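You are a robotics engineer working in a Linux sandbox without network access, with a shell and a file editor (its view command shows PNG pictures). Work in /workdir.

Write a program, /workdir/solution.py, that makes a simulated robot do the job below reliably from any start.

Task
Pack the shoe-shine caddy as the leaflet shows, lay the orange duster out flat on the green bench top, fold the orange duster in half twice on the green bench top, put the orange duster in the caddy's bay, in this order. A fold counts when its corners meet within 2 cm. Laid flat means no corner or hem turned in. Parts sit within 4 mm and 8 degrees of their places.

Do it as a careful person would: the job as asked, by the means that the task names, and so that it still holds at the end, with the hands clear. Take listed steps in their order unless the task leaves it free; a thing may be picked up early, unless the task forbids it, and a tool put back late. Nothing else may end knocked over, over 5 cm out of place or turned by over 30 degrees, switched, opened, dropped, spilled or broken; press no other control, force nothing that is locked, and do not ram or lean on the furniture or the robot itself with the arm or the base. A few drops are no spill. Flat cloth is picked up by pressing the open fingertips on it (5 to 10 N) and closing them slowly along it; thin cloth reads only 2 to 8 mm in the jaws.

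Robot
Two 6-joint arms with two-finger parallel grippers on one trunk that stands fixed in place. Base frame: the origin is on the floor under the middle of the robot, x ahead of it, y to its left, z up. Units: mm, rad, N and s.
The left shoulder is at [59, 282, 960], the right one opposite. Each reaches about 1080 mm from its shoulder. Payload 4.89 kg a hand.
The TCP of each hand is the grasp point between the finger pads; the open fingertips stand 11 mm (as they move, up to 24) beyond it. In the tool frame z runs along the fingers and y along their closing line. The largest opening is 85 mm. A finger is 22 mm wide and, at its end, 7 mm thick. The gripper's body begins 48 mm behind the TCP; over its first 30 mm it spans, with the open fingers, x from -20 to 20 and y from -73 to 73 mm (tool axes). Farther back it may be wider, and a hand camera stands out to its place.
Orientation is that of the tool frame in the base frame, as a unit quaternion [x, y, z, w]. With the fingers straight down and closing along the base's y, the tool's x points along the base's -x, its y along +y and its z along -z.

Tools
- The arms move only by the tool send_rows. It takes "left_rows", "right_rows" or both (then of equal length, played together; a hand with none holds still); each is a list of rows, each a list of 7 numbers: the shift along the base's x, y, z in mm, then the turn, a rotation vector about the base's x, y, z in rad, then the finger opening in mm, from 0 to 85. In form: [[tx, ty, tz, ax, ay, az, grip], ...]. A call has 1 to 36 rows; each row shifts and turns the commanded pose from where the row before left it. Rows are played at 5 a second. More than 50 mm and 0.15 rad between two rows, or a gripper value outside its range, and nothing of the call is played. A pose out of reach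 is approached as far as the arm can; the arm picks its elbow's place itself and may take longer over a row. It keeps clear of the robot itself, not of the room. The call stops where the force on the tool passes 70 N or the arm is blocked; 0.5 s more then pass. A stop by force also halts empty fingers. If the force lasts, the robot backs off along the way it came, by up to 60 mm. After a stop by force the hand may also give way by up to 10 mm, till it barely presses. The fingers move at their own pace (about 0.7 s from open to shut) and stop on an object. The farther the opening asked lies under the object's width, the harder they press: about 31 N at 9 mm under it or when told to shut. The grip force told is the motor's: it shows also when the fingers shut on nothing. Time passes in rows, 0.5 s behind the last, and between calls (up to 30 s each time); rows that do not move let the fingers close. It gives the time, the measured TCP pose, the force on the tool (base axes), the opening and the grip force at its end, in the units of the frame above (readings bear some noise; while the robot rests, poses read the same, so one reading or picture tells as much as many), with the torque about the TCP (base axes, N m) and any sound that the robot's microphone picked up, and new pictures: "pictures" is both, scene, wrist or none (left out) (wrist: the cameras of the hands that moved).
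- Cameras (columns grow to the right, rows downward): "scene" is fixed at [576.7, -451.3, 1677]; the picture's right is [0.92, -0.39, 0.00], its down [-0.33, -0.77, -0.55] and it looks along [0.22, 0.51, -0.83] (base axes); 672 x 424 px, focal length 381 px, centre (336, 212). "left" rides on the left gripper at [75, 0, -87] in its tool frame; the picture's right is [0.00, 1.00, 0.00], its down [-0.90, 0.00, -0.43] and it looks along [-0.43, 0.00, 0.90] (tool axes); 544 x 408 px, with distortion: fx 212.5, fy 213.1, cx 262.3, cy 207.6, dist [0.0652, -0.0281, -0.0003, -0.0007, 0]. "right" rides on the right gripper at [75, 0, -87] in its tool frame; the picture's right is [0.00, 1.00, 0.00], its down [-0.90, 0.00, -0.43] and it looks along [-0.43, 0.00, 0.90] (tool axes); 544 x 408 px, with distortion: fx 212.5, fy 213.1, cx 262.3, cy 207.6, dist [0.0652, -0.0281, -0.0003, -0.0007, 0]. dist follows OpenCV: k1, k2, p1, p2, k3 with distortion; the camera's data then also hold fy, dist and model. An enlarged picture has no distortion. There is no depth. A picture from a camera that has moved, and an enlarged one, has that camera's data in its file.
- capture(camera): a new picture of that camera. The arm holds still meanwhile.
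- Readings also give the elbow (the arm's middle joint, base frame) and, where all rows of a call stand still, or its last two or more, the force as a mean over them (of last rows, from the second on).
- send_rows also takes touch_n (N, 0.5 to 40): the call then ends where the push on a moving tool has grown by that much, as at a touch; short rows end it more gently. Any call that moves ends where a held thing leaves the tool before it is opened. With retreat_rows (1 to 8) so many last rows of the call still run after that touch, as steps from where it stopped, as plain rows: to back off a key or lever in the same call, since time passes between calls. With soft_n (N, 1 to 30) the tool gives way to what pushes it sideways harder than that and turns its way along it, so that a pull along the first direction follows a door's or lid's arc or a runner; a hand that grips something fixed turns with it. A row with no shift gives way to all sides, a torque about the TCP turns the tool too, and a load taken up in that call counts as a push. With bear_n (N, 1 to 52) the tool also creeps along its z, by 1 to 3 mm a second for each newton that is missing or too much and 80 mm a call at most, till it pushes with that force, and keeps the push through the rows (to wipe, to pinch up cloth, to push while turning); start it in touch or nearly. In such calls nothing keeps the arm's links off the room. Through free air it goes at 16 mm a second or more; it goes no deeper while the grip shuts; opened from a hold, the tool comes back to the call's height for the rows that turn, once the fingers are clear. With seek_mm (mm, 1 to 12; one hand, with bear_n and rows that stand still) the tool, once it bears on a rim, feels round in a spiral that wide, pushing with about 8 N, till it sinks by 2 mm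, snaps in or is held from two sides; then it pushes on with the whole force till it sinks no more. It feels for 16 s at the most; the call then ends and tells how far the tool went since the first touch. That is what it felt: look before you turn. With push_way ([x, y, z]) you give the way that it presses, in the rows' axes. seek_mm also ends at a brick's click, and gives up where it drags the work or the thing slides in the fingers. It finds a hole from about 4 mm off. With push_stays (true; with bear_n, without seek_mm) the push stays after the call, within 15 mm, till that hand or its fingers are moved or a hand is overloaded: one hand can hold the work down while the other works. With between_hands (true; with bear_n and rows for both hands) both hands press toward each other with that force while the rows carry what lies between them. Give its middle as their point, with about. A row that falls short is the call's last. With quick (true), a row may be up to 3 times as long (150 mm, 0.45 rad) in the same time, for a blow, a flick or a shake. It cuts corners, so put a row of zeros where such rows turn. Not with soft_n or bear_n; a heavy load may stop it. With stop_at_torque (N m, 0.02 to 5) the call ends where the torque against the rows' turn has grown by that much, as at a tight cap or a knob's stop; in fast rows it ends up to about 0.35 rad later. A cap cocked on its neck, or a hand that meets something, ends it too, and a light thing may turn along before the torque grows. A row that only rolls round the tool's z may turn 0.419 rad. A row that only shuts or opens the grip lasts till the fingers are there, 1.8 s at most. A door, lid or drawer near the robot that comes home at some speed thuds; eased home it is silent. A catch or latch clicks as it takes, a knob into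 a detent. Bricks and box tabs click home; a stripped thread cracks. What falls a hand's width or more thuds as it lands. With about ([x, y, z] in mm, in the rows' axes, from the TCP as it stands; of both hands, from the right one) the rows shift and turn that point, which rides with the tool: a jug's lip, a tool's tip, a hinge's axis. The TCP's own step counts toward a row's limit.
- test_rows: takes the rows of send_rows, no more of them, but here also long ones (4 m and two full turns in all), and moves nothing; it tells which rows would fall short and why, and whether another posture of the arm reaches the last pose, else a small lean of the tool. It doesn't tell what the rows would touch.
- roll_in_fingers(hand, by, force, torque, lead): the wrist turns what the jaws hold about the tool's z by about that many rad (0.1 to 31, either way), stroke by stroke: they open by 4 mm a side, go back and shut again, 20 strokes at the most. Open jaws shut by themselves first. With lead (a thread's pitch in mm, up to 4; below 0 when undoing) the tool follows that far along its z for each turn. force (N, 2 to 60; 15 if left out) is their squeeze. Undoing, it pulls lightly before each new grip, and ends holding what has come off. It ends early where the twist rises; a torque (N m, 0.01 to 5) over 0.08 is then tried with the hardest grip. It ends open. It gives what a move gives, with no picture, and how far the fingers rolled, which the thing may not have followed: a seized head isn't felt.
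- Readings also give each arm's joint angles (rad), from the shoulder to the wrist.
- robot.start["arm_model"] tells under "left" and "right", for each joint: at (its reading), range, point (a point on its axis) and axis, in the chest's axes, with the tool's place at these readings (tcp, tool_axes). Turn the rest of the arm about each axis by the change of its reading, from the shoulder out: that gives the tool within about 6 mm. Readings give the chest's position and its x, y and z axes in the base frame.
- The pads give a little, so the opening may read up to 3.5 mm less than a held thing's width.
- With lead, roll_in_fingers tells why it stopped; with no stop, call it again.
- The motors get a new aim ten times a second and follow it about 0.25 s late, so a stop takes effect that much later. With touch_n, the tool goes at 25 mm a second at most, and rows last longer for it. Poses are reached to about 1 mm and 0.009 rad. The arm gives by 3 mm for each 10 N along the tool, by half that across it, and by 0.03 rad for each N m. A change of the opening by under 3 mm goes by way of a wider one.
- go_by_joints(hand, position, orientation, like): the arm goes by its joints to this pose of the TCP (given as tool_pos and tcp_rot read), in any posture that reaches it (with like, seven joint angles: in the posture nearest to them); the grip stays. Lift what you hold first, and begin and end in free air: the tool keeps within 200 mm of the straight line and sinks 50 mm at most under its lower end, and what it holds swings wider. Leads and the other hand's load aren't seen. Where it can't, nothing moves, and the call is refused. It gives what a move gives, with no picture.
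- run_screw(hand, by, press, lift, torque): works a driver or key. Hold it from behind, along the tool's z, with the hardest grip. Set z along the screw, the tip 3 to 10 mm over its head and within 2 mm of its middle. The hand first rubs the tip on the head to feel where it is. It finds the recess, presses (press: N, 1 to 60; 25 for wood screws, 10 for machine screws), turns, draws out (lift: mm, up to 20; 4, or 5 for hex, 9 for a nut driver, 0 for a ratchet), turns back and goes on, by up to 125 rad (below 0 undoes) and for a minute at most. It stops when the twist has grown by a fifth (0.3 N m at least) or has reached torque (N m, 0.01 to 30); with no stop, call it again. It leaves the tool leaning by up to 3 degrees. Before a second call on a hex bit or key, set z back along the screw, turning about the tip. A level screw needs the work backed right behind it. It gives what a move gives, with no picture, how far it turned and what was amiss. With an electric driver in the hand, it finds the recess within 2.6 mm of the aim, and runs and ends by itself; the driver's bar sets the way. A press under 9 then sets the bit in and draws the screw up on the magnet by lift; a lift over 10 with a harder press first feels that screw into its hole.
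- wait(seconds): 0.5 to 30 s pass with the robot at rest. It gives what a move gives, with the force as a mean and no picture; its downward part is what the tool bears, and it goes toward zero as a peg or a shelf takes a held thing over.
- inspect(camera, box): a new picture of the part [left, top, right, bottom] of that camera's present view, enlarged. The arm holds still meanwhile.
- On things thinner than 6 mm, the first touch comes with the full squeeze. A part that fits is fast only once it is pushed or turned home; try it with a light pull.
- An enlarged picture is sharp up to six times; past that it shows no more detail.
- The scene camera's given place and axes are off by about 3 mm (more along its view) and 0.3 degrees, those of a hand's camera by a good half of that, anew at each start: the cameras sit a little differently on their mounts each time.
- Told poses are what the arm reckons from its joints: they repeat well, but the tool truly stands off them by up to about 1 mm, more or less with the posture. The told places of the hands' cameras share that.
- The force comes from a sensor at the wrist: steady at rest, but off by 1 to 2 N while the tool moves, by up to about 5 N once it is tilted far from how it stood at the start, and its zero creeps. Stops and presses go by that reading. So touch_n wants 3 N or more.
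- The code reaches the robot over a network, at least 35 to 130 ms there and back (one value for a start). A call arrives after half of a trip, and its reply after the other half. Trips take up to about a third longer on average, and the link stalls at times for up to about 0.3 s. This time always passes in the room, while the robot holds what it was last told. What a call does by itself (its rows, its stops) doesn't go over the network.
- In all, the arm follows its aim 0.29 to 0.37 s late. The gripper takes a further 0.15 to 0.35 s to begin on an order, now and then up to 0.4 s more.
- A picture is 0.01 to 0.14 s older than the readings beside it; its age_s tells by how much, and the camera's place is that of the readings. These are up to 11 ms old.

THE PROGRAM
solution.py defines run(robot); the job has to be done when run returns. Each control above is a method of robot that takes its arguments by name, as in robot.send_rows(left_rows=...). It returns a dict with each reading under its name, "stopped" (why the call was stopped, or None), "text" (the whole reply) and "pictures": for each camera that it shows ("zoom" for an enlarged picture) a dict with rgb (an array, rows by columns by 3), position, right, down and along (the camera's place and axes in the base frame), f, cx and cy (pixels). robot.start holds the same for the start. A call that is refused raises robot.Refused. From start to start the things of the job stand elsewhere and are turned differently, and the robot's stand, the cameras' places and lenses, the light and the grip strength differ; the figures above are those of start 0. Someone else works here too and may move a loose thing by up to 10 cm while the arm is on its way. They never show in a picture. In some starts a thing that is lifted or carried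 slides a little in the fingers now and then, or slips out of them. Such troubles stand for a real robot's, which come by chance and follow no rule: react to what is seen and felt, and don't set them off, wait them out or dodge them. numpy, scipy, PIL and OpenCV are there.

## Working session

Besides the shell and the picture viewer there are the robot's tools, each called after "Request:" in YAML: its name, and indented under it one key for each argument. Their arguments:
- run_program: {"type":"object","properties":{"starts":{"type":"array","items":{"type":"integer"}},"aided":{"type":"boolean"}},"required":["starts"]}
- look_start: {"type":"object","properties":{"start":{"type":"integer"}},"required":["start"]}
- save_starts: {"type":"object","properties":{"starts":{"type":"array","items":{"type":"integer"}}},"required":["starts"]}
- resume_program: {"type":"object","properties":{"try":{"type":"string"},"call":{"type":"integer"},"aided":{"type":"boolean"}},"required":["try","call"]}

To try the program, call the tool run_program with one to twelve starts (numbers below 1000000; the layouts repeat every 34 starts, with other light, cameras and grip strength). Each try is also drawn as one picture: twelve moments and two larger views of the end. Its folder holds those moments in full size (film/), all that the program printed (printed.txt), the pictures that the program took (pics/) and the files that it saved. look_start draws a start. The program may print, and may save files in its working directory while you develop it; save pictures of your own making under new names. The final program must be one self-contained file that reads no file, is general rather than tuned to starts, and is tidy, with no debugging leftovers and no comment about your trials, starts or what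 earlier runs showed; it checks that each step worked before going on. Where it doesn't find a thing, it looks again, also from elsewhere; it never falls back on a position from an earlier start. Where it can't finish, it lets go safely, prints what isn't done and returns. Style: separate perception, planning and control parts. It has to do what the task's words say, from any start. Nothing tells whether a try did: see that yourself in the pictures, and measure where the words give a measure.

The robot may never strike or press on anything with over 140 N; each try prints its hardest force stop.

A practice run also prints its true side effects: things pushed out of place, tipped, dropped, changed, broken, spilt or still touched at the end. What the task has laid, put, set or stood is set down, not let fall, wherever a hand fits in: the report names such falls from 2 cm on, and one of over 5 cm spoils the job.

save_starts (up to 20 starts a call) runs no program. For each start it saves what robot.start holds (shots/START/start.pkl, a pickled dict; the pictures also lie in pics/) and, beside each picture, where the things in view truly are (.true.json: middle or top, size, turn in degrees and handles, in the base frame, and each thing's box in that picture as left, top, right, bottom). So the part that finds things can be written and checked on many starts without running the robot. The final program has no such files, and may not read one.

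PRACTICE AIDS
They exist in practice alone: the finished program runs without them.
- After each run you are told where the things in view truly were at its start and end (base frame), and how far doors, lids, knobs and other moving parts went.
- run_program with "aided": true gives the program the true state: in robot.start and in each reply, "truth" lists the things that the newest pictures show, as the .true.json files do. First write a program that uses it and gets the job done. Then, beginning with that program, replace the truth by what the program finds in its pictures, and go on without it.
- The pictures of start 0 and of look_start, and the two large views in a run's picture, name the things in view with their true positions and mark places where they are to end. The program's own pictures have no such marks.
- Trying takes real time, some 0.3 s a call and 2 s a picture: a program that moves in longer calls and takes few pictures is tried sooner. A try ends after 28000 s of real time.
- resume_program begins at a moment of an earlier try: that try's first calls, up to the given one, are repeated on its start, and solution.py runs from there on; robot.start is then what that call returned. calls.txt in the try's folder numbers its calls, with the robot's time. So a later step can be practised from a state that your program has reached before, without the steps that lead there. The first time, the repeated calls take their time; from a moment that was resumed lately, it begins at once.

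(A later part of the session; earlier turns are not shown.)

```bash
cd /workdir; cat src/a_head.py src/b_shapes.py src/d_arm.py src/e_plan.py
```

```text
"""Pack the shoe-shine caddy, spread the duster, fold it twice and put it in the bay.

Layout of this file: known shapes, geometry, perception, planning, control, the job.
Lengths are in mm, angles in rad, all in the robot's base frame unless said otherwise.
"""
import itertools
from dataclasses import dataclass, field, replace
from functools import cached_property, lru_cache, partial

import cv2
import numpy as np
from scipy import ndimage, optimize
from scipy.spatial.transform import Rotation

HANDS = ("left", "right")
UP = np.array([0.0, 0.0, 1.0])
DOWN = [0, 0, -1]
BENCH_Z = 740.0



# ======================================================================================
# Known shapes and colours
# ======================================================================================

# Brightness, red over green and blue over green: logarithms, counted from the bench's.
COLOURS = {
    "green": (0.0, 0.0, 0.0), "wood": (0.42, 0.32, -0.08), "cream": (0.65, 0.23, 0.15),
    "black": (-1.15, 0.27, 0.17), "brown": (-0.45, 0.82, -0.38), "red": (-0.55, 1.35, 0.14),
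    "blue": (-0.45, -0.12, 0.70), "orange": (-0.05, 0.98, -0.72),
}
# Sides in the shade are lit by the bench or the caddy.
SHADED = {"green": (-0.9, -0.05, -0.08), "wood": (-0.6, 0.48, -0.38), "cream": (0.25, 0.24, 0.0),
          "black": (-1.8, 0.03, 0.0), "brown": (-1.07, 0.7, -0.45)}
METAL = (0.4, 0.24, 0.17)  # where it does not mirror what it lies on


@dataclass(frozen=True)
class Kind:
    """A kind of part. Its frame is in the middle of its foot; the last piece is its top."""
    name: str
    colours: tuple
    size: tuple
    pieces: tuple
    grips: tuple  # heights over the foot that the fingertips may reach down to
    holes: tuple  # in the caddy's frame
    band: tuple = ()  # the heights between which it has another colour than its own, and that colour

    @property
    def cap(self):
        return self.pieces[-1]

    @property
    def round(self):
        return self.cap.half_length == self.cap.half_width

    @property
    def foot(self):
        length, width = np.array(self.size) / 2
        return Prism(length, width, 0.0, self.cap.high, width * self.round)

    @property
    def middle(self):
        return self.cap.high / 2 * UP

    def coat(self, colour):
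        """The part roughly, as prisms of one colour each."""
        low, high, second = self.band or (0, 0, None)
        layers = ((0, low, colour), (low, high, second), (high, self.cap.high, colour))
        return [(replace(self.foot, low=a, high=b), paint) for a, b, paint in layers if b > a]

    @property
    def bulk(self):
        """Prisms that enclose the part, each from the foot up."""
        if self is not DAUBER:
            return [replace(self.foot, high=self.cap.high + 1)]
        return [replace(self.foot, high=self.cap.low + 1), Prism.disc(self.cap.rounding + 0.6, 0, self.cap.high + 1)]

    def width_at(self, grip):
        return 2 * max(piece.half_width for piece in self.bulk if piece.high > grip)


BRUSH = Kind("buffing brush", ("black", "brown"), (95, 30),
             (Prism(47.3, 15, 0, 17, 1.5), Prism(46.5, 14, 20, 35, 3.5)), (14, 19), ((157, 55), (157, -55)))
POT = Kind("cream pot", ("blue", "red"), (36, 36),
           (Prism.disc(16.5, 0.5, 10), Prism.disc(17.3, 10, 28), Prism.disc(17.7, 35, 46.5)), (22, 33),
           ((102, 86), (102, -86)), (10, 28, "cream"))
DAUBER = Kind("dauber", ("black", "brown", "cream"), (24, 24),
              (Prism.disc(12, 0, 15), Prism.disc(12, 34, 39), Prism.disc(10.2, 40, 55.3)), (30, 42),
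              ((102, 40), (102, 0), (102, -40)), (39, 55.3, "wood"))
TIN = Kind("wax tin", ("black", "brown", "cream"), (52, 52),
           (Prism.disc(25.5, 0, 15), Prism.disc(26, 16, 25.5)), (13,), ((35, 72), (35, 0), (35, -72)),
           (0, 15, "metal"))
LEAFLET_ORDER = (BRUSH, POT, DAUBER, TIN)
# A brush that has rolled over is handled as a block whose top is the face that lies uppermost.
BRUSH_ON_ITS_SIDE = Kind("buffing brush", (), (95, 35), (Prism(47.3, 17.5, 0, 29.5, 2),), (9,), ())
BRUSH_ON_ITS_BACK = Kind("buffing brush", (), (95, 30), (Prism(47.3, 15, 0, 35, 2),), (14,), ())

# The caddy's frame is in the middle of its foot, x running from the bay to the holes.
CADDY_FLOOR, CADDY_TOP = 12.0, 22.0
HOLE_PLAY = 1.0
HOLE_BLOCK = Prism.box((-1, 185), (-120, 120), (0, CADDY_TOP))
BAY_BLOCK = Prism.box((-185, -1), (-120, 120), (0, 36))
BAY = Prism.box((-178, -8), (-113, 113), (0, CADDY_FLOOR))
BAY_WALLS = tuple(Prism.box(xs, ys, (0, 36)) for xs, ys in (
    ((-185, -178), (-120, 120)), ((-8, -1), (-120, 120)),
    ((-185, -1), (-120, -113)), ((-185, -1), (113, 120))))

# The room's frame is at the front right corner of the bench top.
FAR = 3000.0
BENCH_SIZE = np.array([710.0, 1390.0])
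BENCH_TOP = Prism.box((-FAR, FAR), (-FAR, FAR), (-FAR, 0))
WALLS = (Prism.box((-FAR, FAR), (-FAR, -130), (0, FAR)), Prism.box((BENCH_SIZE[0], FAR), (-FAR, FAR), (0, FAR)))
WALL_SHELF = Prism.box((-FAR, -265), (-FAR, 12), (640, FAR))
ANY_PART = (frame_at(BENCH_Z * UP), Prism.box((-FAR, FAR), (-FAR, FAR), (0, DAUBER.cap.high)))
LEAFLET_WIDTH, LEAFLET_SLOPE = 420.0, 0.48

DUSTER_SIDE = 270.0

FINGER_HALF = 11.0


def fingertip(width):
    """How far the fingertips stand beyond the TCP."""
    return float(np.interp(width, (0, 28, 40, 56, 70, 85), (24, 23.5, 22.3, 20, 16.5, 11)))


def finger_pieces(width):
    """The fingers and the palm, in the tool frame."""
    tip, pad = fingertip(width), width / 2
    one_side = ((11, (pad, pad + 7), (tip - 37, tip)), (11, (pad, pad + 14), (tip - 38, tip - 7)),
                (14, (pad + 2, pad + 31), (tip - 57, tip - 38)), (19.5, (8, pad + 12), (-90, tip - 46)),
                (9, (pad + 12, max(pad + 29, 62)), (-92, tip - 57)))
    return [Prism.box((-half, half), side * np.array(ys), zs)
            for half, ys, zs in one_side for side in (-1, 1)] + [Prism.box((-18, 18), (-38, 38), (-100, -44))]


WRIST_PIECES = (Prism.disc(38, -230, -92), Prism.box((58, 98), (-15, 15), (-124, -78)),
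                Prism.box((-58, -33), (-19, 19), (-129, -78)))
# The whole hand more roughly, with z running from the fingers to the wrist.
HAND_BULK = (Prism.box((-14, 14), (-42, 42), (-24, 15)), Prism.box((-20, 20), (-64, 64), (15, 92)),
             Prism.disc(42, 78, 230), Prism.box((-98, 58), (-19, 19), (78, 129)))
TRUNK = (np.eye(4), Prism.box((-200, 130), (-480, 480), (0, 960)))
CAMERA_IN_TOOL = np.array([75.0, 0.0, -87.0])

# ======================================================================================
# Planning: the arms' reach
# ======================================================================================

class Arm:
    """Closed-form kinematics of one arm, in the elbow-up posture that it starts in."""

    def __init__(self, start, hand):
        model = start["arm_model"][hand]
        points = np.array(model["point"]) + np.array(start["chest position"])
        axes = np.array(model["axis"], float)
        self.side = axes[0, 2]
        self.base = points[0]
        across = unit(axes[1]) * self.side

        def span(a, b):
            step = points[b] - points[a]
            return np.linalg.norm(step - (step @ across) * across)

        self.upper, self.fore, self.wrist_drop = span(1, 3), span(3, 4), 100.0
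        self.offset = (points[5] - points[0]) @ across
        tool_z = np.array(model["tool_axes"])[2]
        tcp = np.array(model["tcp"]) + np.array(start["chest position"])
        self.tool = (tcp - points[5]) @ tool_z
        self.limits = np.array(model["range"])[[0, 1, 3, 4, 5, 6]]

    @lru_cache(maxsize=16)
    def solve(self, pose):
        """Joint angles and joint places for a pose, or None where it is out of reach."""
        rot = pose.rot
        wrist = pose.pos - self.tool * rot[:, 2]
        level = (wrist - self.base)[:2] * [1, self.side]
        radius = np.linalg.norm(level)
        if radius < self.offset + 20:
            return None
        pan = angle_of(level) - np.arcsin(self.offset / radius)
        out = np.array([np.cos(pan), self.side * np.sin(pan), 0.0])
        across = np.array([-np.sin(pan), self.side * np.cos(pan), 0.0])
        pitch = np.arctan2(-rot[:, 2] @ out, -rot[2, 2])
        link = np.cos(pitch) * out - np.sin(pitch) * UP
        knuckle = wrist - self.wrist_drop * link
        ahead, height = (knuckle - self.base) @ out, knuckle[2] - self.base[2]
        reach = np.hypot(ahead, height)
        cosine = (reach ** 2 - self.upper ** 2 - self.fore ** 2) / (2 * self.upper * self.fore)
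        if abs(cosine) > 1:
            return None
        elbow = np.arccos(cosine)
        lift = np.arctan2(ahead, height) - np.arctan2(self.fore * np.sin(elbow),
                                                      self.upper + self.fore * cosine)
        roll = self.side * np.arctan2(np.cross(-link, rot[:, 0]) @ rot[:, 2], -link @ rot[:, 0])
        unleant = pan - self.side * pose.yaw
        joints = np.array([pan, lift, elbow, lift + elbow - pitch,
                           np.arccos(np.clip(rot[:, 2] @ across, -1, 1)),
                           unleant + wrap(roll - unleant)])
        bend = self.base + self.upper * (np.sin(lift) * out + np.cos(lift) * UP)
        places = [self.base + self.offset * across, bend + self.offset * across, bend,
                  knuckle - self.offset * across, knuckle, wrist]
        return joints, np.array(places)

    def reaches(self, pose):
        solved = self.solve(pose)
        if solved is None:
            return False
        spare = np.array([0.05, 0.05, 0.0, 0.05, 0.2, 0.05])
        joints = solved[0]
        within = (joints > self.limits[:, 0] + spare) & (joints < self.limits[:, 1] - spare)
        return bool(within.all() and 0.28 < joints[2] < self.limits[2, 1] - 0.12)

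    def pose_from(self, reading, hand):
        """The TCP's pose in a reading, its yaw counted the way the last joint is wound."""
        joints = reading[hand + "_joint angles"]
        rot = Rotation.from_quat(reading[hand + "_tcp_rot"]).as_matrix()
        return Pose.from_rot(reading[hand + "_tool_pos"], rot, self.side * (joints[0] - joints[6]))



# ======================================================================================
# Planning: clearance, looks, ways and grasps
# ======================================================================================

LINK_RADII = (66.0, 54.0, 56.0, 48.0)


@lru_cache
def hand_skin(width):
    fingers = finger_pieces(width)
    return np.vstack([skin(piece, 8) for piece in fingers[:4]]
                     + [skin(piece, 18) for piece in (*fingers[4:], *WRIST_PIECES)])


def gaps_to(arm, pose, width, obstacles, load=None):
    """The gap, up to 40 mm, between each obstacle and the hand, its load or the arm.
    The arm's radii hold a margin already, so its gaps count threefold."""
    if not arm.reaches(pose):
        return np.full(len(obstacles), -np.inf)
    hand = hand_skin(round(width))
    hand = out_of(pose.frame, hand if load is None else np.vstack([hand, load]))
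    joints = arm.solve(pose)[1][1:]
    points = np.vstack([hand, np.linspace(joints[:-1], joints[1:], 8).reshape(-1, 3)])
    radii = np.r_[np.zeros(len(hand)), np.tile(LINK_RADII, 8)]
    weights = np.where(radii > 0, 3.0, 1.0)
    gaps = np.full(len(obstacles), 40.0)
    for i, (frame, piece) in enumerate(obstacles):
        low = points[:, 2] - radii < frame[2, 3] + piece.high + 40
        if low.any():
            gaps[i] = ((piece.distance(into(frame, points[low])) - radii[low]) * weights[low]).min(initial=40.0)
    return gaps


def clearance(arm, pose, width, obstacles, load=None):
    return gaps_to(arm, pose, width, obstacles, load).min()


def parked_pose(arm, scene):
    """Where a hand waits on its own side: drawn back, or stretched out to keep the elbow low."""
    poses = [Pose(at(arm.base[:2] + (ahead, inward * arm.side), z))
             for ahead, inward, z in ((330, -60, 1120), (400, 40, 1080), (780, -20, 990), (480, 190, 1020))]
    return next((pose for pose in poses if clearance(arm, pose, 85, scene.room() + scene.leaflet) > 30), poses[-1])


def arm_pieces(arm, pose):
    """An arm with its hand, as obstacles for the other one."""
    upright = pose.frame @ FINGERS_DOWN
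    pieces = [(upright, piece) for piece in HAND_BULK]
    places = arm.solve(pose)[1]
    for a, b, radius in zip(places, places[1:], (LINK_RADII[0], *LINK_RADII)):
        tilt = unit(np.cross(UP, b - a)) * np.arccos(unit(b - a)[2])
        pieces.append((frame_at(a, turn=tilt), Prism.disc(radius, -radius / 2, np.linalg.norm(b - a) + radius / 2)))
    return pieces


def obstacles_for(arms, scene, hand, but=None, other_at=None):
    """All that a hand has to keep clear of while the other one is at a pose, or parked."""
    arm = arms[other(hand)]
    return scene.things(but) + scene.room() + [TRUNK] + arm_pieces(arm, other_at or parked_pose(arm, scene))


def hover(arm, pose):
    """The pose from which the hand goes straight down to this one, or None."""
    return next((above for above in (pose.moved(rise * UP) for rise in (65, 45, 30)) if arm.reaches(above)), None)


def strain(arm, pose):
    """A cost for standing near the end of the arm's reach or of the wrist's roll."""
    joints = arm.solve(pose)[0]
    return 20 * max(0.6 - joints[2], 0) + 2 * max(abs(joints[5]) - 2.2, 0) + 10 * max(0.5 - np.sin(joints[4]), 0)


def wound(arm, pose):
    """The pose with its yaw counted so that the wrist's roll is within its range."""
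    pan = angle_of(pose.pos - arm.base)
    return replace(pose, yaw=pan + wrap(pose.yaw - pan + 0.25 * arm.side) - 0.25 * arm.side)


def look_poses(arm, target, distance, obstacles, turn=0.0):
    """Poses from which the hand's camera sees a point, the steepest views first."""
    outward = unit((target - arm.base)[:2])
    for lean in sorted(np.arange(-0.6, 1.3, 0.06), key=abs):
        pose = Pose(np.zeros(3), angle_of(outward) + turn, lean * outward)
        pose = pose.moved(target - pose.rot @ (CAMERA_IN_TOOL + distance * unit((-0.06, 0, 1))))
        if clearance(arm, pose, 85, obstacles) > 25 and strain(arm, pose) < 4:
            yield wound(arm, pose)


def stations(start, way):
    """Closely spaced poses along a way."""
    for a, b in zip([start, *way], way):
        count = 1 + int(max(np.linalg.norm(b.pos - a.pos) / 25, a.turn_to(b) / 0.15))
        yield from (a.toward(b, (i + 1) / count) for i in range(count))


def way_is_clear(arm, start, way, width, obstacles, load=None, margin=12.0):
    """Whether a way keeps the margin from each obstacle, or at least the gap that its ends have."""
    first, last = (gaps_to(arm, end, width, obstacles, load) for end in (start, way[-1]))
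    needed = np.minimum(np.minimum(first, last) - 1, margin) if arm.reaches(start) else np.minimum(last - 1, 5)
    return all((gaps_to(arm, pose, width, obstacles, load) > needed).all() for pose in stations(start, way))


def hub_pose(arm, start, goal, inward=0.0):
    """A pose in free air between two others, half-way out from the shoulder."""
< truncated lines 326-340 >
...*ends, inward) for ends in hubs),
                   goal.moved(rise * UP), goal]
    chance = np.random.default_rng(0)
    for _ in range(300):
        poses = [start.toward(goal, share) for share in np.sort(chance.random(chance.integers(1, 3)))]
        yield [Pose(at(pose.pos[:2] + chance.normal(0, 130, 2), chance.uniform(900, 1120)),
                    pose.yaw + chance.normal(0, 0.3), pose.lean * chance.random()) for pose in poses] + [goal]


def plan_way(arm, start, goal, width, obstacles):
    """Poses that lead the empty hand to the goal; the simplest clear way, or None."""
    return next((way for way in ways_between(arm, start, goal)
                 if way_is_clear(arm, start, way, width, obstacles, margin=20)), None)


def plan_carry(arm, start, goal, width, obstacles, load):
    """Poses that carry a load from one pose to over another one; or None.
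    The load stays upright and no higher than needed, so that it could not fall far."""
    low = [(frame, piece) for frame, piece in obstacles if piece.high < 100]
    leans = [turn2(-pose.yaw) @ pose.lean for pose in (start, goal)]
    count = 2 + int(np.linalg.norm(goal.pos - start.pos) / 30 + start.turn_to(goal) / 0.2)

    def station(share, pull):
        pose = start.toward(goal, share)
        xy = pose.pos[:2] + pull * np.sin(np.pi * share) * unit((arm.base - pose.pos)[:2])
        pose = Pose(at(xy, min(start.pos[2], goal.pos[2])), pose.yaw, turn2(pose.yaw) @ (leans[0] + share * (leans[1] - leans[0])))
        return next((above for above in (pose.moved(rise * UP) for rise in range(20, 170, 10))
                     if clearance(arm, above, width, low, load) > 15), None)

    def way_with(pull):
        poses = list(itertools.takewhile(bool, (station(share, pull) for share in np.linspace(0, 1, count))))
        if len(poses) < count:
            return None
        heights = np.array([pose.pos[2] for pose in poses])
        heights[0] = max(heights[0], start.pos[2])
        heights = np.minimum(np.maximum.accumulate(heights), np.maximum.accumulate(heights[::-1])[::-1])
        raised = (pose.at_height(z) for pose, z in zip(poses, ndimage.maximum_filter1d(heights, 3)))
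        way = [high if arm.reaches(high) else pose for high, pose in zip(raised, poses)]
        return way if way_is_clear(arm, way[0], way[1:], width, obstacles, load) else None

    return next(filter(None, map(way_with, (0, 80, -80, 180))), None)


@dataclass(frozen=True)
class Grasp:
    """How a hand holds a part: the jaws close across its axis, and the fingers lean from that axis by pitch."""
    hand: str
    kind: Kind
    pitch: float
    grip: float
    shift: float = 0.0  # from the part's axis, the way that the fingers lean

    @property
    def width(self):
        return self.kind.width_at(self.grip)

    @property
    def depth(self):
        return np.clip((self.kind.cap.high - self.grip) / 2, 6, 14)

    def for_lying(self):
        """The same grasp with the fingertips stopping short of what the part's side lies on."""
        beyond = self.depth * abs(np.sin(self.pitch)) + FINGER_HALF * abs(np.cos(self.pitch))
        return replace(self, shift=np.sign(self.pitch) * min(self.kind.foot.half_width - 4 - beyond, 0))

    @cached_property
    def hold(self):
        """The part's frame in the tool frame."""
        height = self.grip + self.depth * np.cos(self.pitch) + FINGER_HALF * abs(np.sin(self.pitch))
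        pose = Pose(np.array([self.shift, 0, height]), 0.0, np.array([self.pitch, 0.0]))
        return np.linalg.inv(pose.moved((self.depth - fingertip(self.width)) * pose.rot[:, 2]).frame)

    @property
    def load(self):
        """Points over the held part, in the tool frame."""
        return out_of(self.hold, skin(self.kind.foot, 12))

    def pose(self, frame, spin):
        tool = frame @ frame_at(yaw=spin) @ np.linalg.inv(self.hold)
        return Pose.from_rot(tool[:3, 3], tool[:3, :3])


@dataclass
class Stand:
    """A hand at a part that stands, to take it up or to let it go."""
    grasp: Grasp
    frame: np.ndarray
    pose: Pose
    opening: float
    tip: float
    cost: float

    def carried_to(self, frame):
        """The same stand for a frame close by."""
        moved = frame @ np.linalg.inv(self.frame) @ self.pose.frame
        return replace(self, frame=frame, pose=Pose.from_rot(moved[:3, 3], moved[:3, :3], self.pose.yaw))


def tipped(pose, frame, angle):
    """The pose changed so that a brush, instead of sitting at this frame, leans half-way in its slot."""
    if not angle:
        return pose
    edge = out_of(frame, (0, -np.sign(angle) * BRUSH.foot.half_width, 0))
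    lifted = edge + 4 * UP + 0.4 * np.sign(angle) * frame[:3, 1]
    turn = frame_at(lifted, turn=angle * frame[:3, 0]) @ frame_at(-edge) @ pose.frame
    return Pose.from_rot(turn[:3, 3], turn[:3, :3], pose.yaw)


def plan_stands(arm, grasp, frame, obstacles, gaps, tips=(0.0,)):
    """The ways in which a grasp fits at a frame, best first. gaps are the wished-for gaps between
    each pad and the part, the widest first; tips are the angles that the part may lean by."""
    high = [(where, piece) for where, piece in obstacles if piece.high > 100]
    near = [(where, piece) for where, piece in obstacles
            if piece.high > 100 or piece.distance(into(where, frame[:3, 3])) < 260]
    tall = [(where, piece) for where, piece in near if where[2, 3] + piece.high > out_of(frame, grasp.grip * UP)[2] - 1]
    stands = []
    for spin, tip in itertools.product(np.arange(0, 2 * np.pi, np.pi / 12 if grasp.kind.round else np.pi), tips):
        pose = wound(arm, tipped(grasp.pose(frame, spin), frame, tip))
        if pose.lean @ pose.lean > 1.2 or abs(pose.rot[2, 1]) > 0.6:
            continue
        above = arm.reaches(pose) and hover(arm, pose)
        if not above or clearance(arm, above, 60, high) < 10:
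            continue
        for narrowed, gap in enumerate(gaps):
            opening = grasp.width + 2 * gap
            if clearance(arm, pose, opening, near) > 2.2:
                room = clearance(arm, pose, opening, tall)
                cost = (max(9 - room, 0) ** 2 / 4 + 2 * narrowed + 3 * pose.lean @ pose.lean + 40 * abs(tip) + 300 * tip ** 2
                        + abs(grasp.shift) / 15 + (grasp.hand == "left") + strain(arm, pose))
                stands.append(Stand(grasp, frame, pose, opening, tip, cost))
                break
    return sorted(stands, key=lambda stand: stand.cost)


@dataclass
class Transfer:
    """A part's trip in one hand, to its seat or to a spot where it can be taken up anew."""
    pick: Stand
    put: Stand
    seats: bool

    @property
    def cost(self):
        return self.pick.cost + self.put.cost + 0.6 * abs(self.put.pose.yaw - self.pick.pose.yaw)

    @property
    def motion(self):
        return self.put.pose.frame @ np.linalg.inv(self.pick.pose.frame)


class TransferPlanner:
    """Finds the next trip of a part toward its seat."""

    PITCHES = (0.0, 0.25, -0.25, 0.45, -0.45, 0.62, -0.62, 0.8, -0.8, 1.0, -1.0)
    PICK_GAPS, PUT_GAPS = (11.0, 7.0, 4.0), (4.0, 2.5)

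    def __init__(self, arms, scene, part):
        self.arms, self.scene, self.part = arms, scene, part
        self.obstacles = {hand: obstacles_for(arms, scene, hand, but=part) for hand in HANDS}
        self.grasps = self.grasps_for(part.kind)
        self.picks = lru_cache(lambda grasp: self.stands(grasp, self.frame_as(grasp.kind), self.PICK_GAPS))
        self.seats = lru_cache(lambda grasp: self.stands(grasp, scene.seat(part), self.PUT_GAPS, seated=True))

    def grasps_for(self, kind):
        shifts = (0.0,) if kind.round else (0.0, 30.0)
        return [Grasp(hand, kind, pitch, grip, -shift * np.sign(pitch)) for pitch in self.PITCHES
                for hand in HANDS for grip in kind.grips for shift in shifts if pitch or not shift]

    @property
    def quarter_turns(self):
        """How often a brush has rolled over, from -2 to 2."""
        return round(np.arctan2(-self.part.frame[2, 1], self.part.frame[2, 2]) / (np.pi / 2))

    def frame_as(self, kind):
        """The frame that the part has when it is handled as this kind."""
        if kind is self.part.kind:
            return self.part.frame
        return self.part.frame @ rolled(kind, BRUSH.middle, 0, self.quarter_turns * np.pi / 2)

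    def stands(self, grasp, frame, gaps, seated=False):
        tips = np.arange(-12, 13) * 0.025 if seated and not grasp.kind.round else (0.0,)
        return plan_stands(self.arms[grasp.hand], grasp, frame, self.obstacles[grasp.hand], gaps, tips)

    def can_carry(self, trip):
        grasp = trip.pick.grasp
        return plan_carry(self.arms[grasp.hand], trip.pick.pose, trip.put.pose, grasp.width,
                          self.obstacles[grasp.hand], grasp.load) is not None

    def best_of(self, trips, tries):
        return next(filter(self.can_carry, sorted(trips, key=lambda trip: trip.cost)[:tries]), None)

    def seating_cost(self):
        best = 1e3
        for grasp in self.grasps:
            if 3 * grasp.pitch ** 2 + (grasp.hand == "left") < best - 1:
                best = min([best, *(stand.cost for stand in self.seats(grasp))])
        return best

    def direct(self):
        trips = []
        for grasp in self.grasps:
            if not trips or 6 * grasp.pitch ** 2 < min(trip.cost for trip in trips):
                trips += [Transfer(pick, put, True) for pick in self.picks(grasp)[:8]
                          for put in self.seats(grasp)[:8]]
        return self.best_of(trips, 20)

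    def spots(self):
        """Free spots to stand the part on: the roomiest by the caddy's right side, then the bay."""
        scene = self.scene
        spots = out_of(scene.caddy, Grid((-180, -340), (120, -170), 30.0).points(0).reshape(-1, 3))
        spots = spots[scene.on_bench(spots[:, :2], 55)]
        room = np.min([piece.distance(into(frame, spots + 10 * UP))
                       for frame, piece in scene.things(but=self.part)], 0)
        roomy = [i for i in np.argsort(-room)[:6] if room[i] > self.part.kind.foot.half_length + 10]
        in_bay = [out_of(scene.caddy, at(BAY.middle, CADDY_FLOOR) + (0, y, 0)) for y in (0, -35, 35)]
        return [*spots[roomy], *([] if self.part.kind is DAUBER else in_bay)]

    def uprights(self):
        yaws = [0.0] if self.part.kind.round else np.arange(0, np.pi, np.pi / 6)
        return [frame_at(spot, yaw) for spot in self.spots() for yaw in yaws]

    def havens(self, grasp):
        """Where a held part can be set down with room round it."""
        return (stand for frame in self.uprights()[::-1] for stand in self.stands(grasp, frame, self.PUT_GAPS)[:1])

    @staticmethod
    def cheapest(grasps, stands_for):
        return sorted(filter(stands_for, grasps), key=lambda grasp: stands_for(grasp)[0].cost)[:5]

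    def relay(self, grasps, frames, onward):
        """The best trip to one of some frames, and its cost with the least of the costs onward(frame)."""
        firsts = self.cheapest(grasps, self.picks)
        best, best_cost = None, np.inf
        for frame in frames if firsts else ():
            rest = min(onward(frame), default=np.inf)
            trips = [Transfer(pick, put, False) for grasp in firsts if rest < best_cost
                     for put in self.stands(grasp, frame, self.PUT_GAPS)[:4] for pick in self.picks(grasp)[:4]]
            if trip := self.best_of([trip for trip in trips if trip.cost + rest < best_cost - 3], 3):
                best, best_cost = trip, trip.cost + rest
        return best, best_cost

    def stand_aside(self, grasps):
        seconds = self.cheapest(self.grasps, self.seats)
        return self.relay(grasps, self.uprights(), lambda frame: [
            pick.cost + self.seats(grasp)[0].cost for grasp in seconds for pick in self.stands(grasp, frame, self.PICK_GAPS)[:1]])

    def lay_aside(self, grasps, stances, seconds, turn=np.eye(4)):
        """The best trip to a free spot, to be left there in one of some stances for one of the grasps `seconds`.
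        turn leads from the frame of the first grasps to that of the second."""
        frames = [frame_at(spot, yaw) @ stance for spot in self.spots() for yaw in np.arange(8) * np.pi / 4 for stance in stances]
        return self.relay(grasps, frames, lambda frame: [
            pick.cost for grasp in seconds for pick in self.stands(grasp, frame @ turn, self.PICK_GAPS)[:1]])[0]

    def lying_grasps(self, pitches, shares):
        kind = self.part.kind
        return [Grasp(hand, kind, sign * pitch, share * kind.cap.high).for_lying()
                for hand in HANDS for sign in (1, -1) for pitch in pitches for share in shares]

    def rescue_round(self):
        """Stand a tilted or lying part up on a free spot, or else lay it down where that can be done."""
        kind = self.part.kind
        raising = self.lying_grasps((0.6, 0.8, 1.0), (0.4,))
        shifting = self.lying_grasps(np.pi / 2 + np.arange(-2, 3) * 0.35, (-0.2, 0.1, 0.35, 0.6))
        lying = rolled(kind, kind.foot.half_width * UP, 0, np.pi / 2)
        return self.stand_aside(self.grasps + raising)[0] or self.lay_aside(shifting, [lying], raising)

    def rescue_brush(self):
        """Set a tilted brush straight on a free spot. One that has rolled over is first stood on end."""
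        if abs(self.part.frame[2, 0]) > 0.75 or not self.quarter_turns:
            return self.stand_aside(self.grasps)[0]
        block = BRUSH_ON_ITS_SIDE if self.quarter_turns % 2 else BRUSH_ON_ITS_BACK
        grasps = self.grasps_for(block)
        raising, righting = ([grasp for grasp in some if grasp.shift and abs(grasp.pitch) > 0.5] for some in (grasps, self.grasps))
        on_end = [frame_at(block.foot.half_length * UP, turn=(0, turn, 0)) @ frame_at(-block.middle) for turn in (np.pi / 2, -np.pi / 2)]
        as_brush = np.linalg.inv(self.frame_as(block)) @ self.part.frame
        return self.lay_aside(raising, on_end, righting, as_brush) or self.lay_aside(grasps, [np.eye(4)], raising)

    def plan(self):
        if tilt_of(self.part.frame):
            return self.rescue_round() if self.part.kind.round else self.rescue_brush()
        direct = self.direct()
        if direct and (direct.cost < 22 or self.part.relayed):
            return direct
        relay, cost = self.stand_aside(self.grasps)
        return relay if relay and (direct is None or cost + 12 < direct.cost) else direct


def choose_next(arms, scene, parts):
    """Of the parts of one step, that which would be hardest to seat after the others."""
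    def cost(part, others_first):
        copies = {one: replace(one, packed=one.packed or (others_first and one in parts and one is not part))
                  for one in scene.parts}
        return TransferPlanner(arms, replace(scene, parts=list(copies.values())), copies[part]).seating_cost()

    return max(parts, key=lambda part: cost(part, True) - cost(part, False)) if len(parts) > 1 else parts[0]
```

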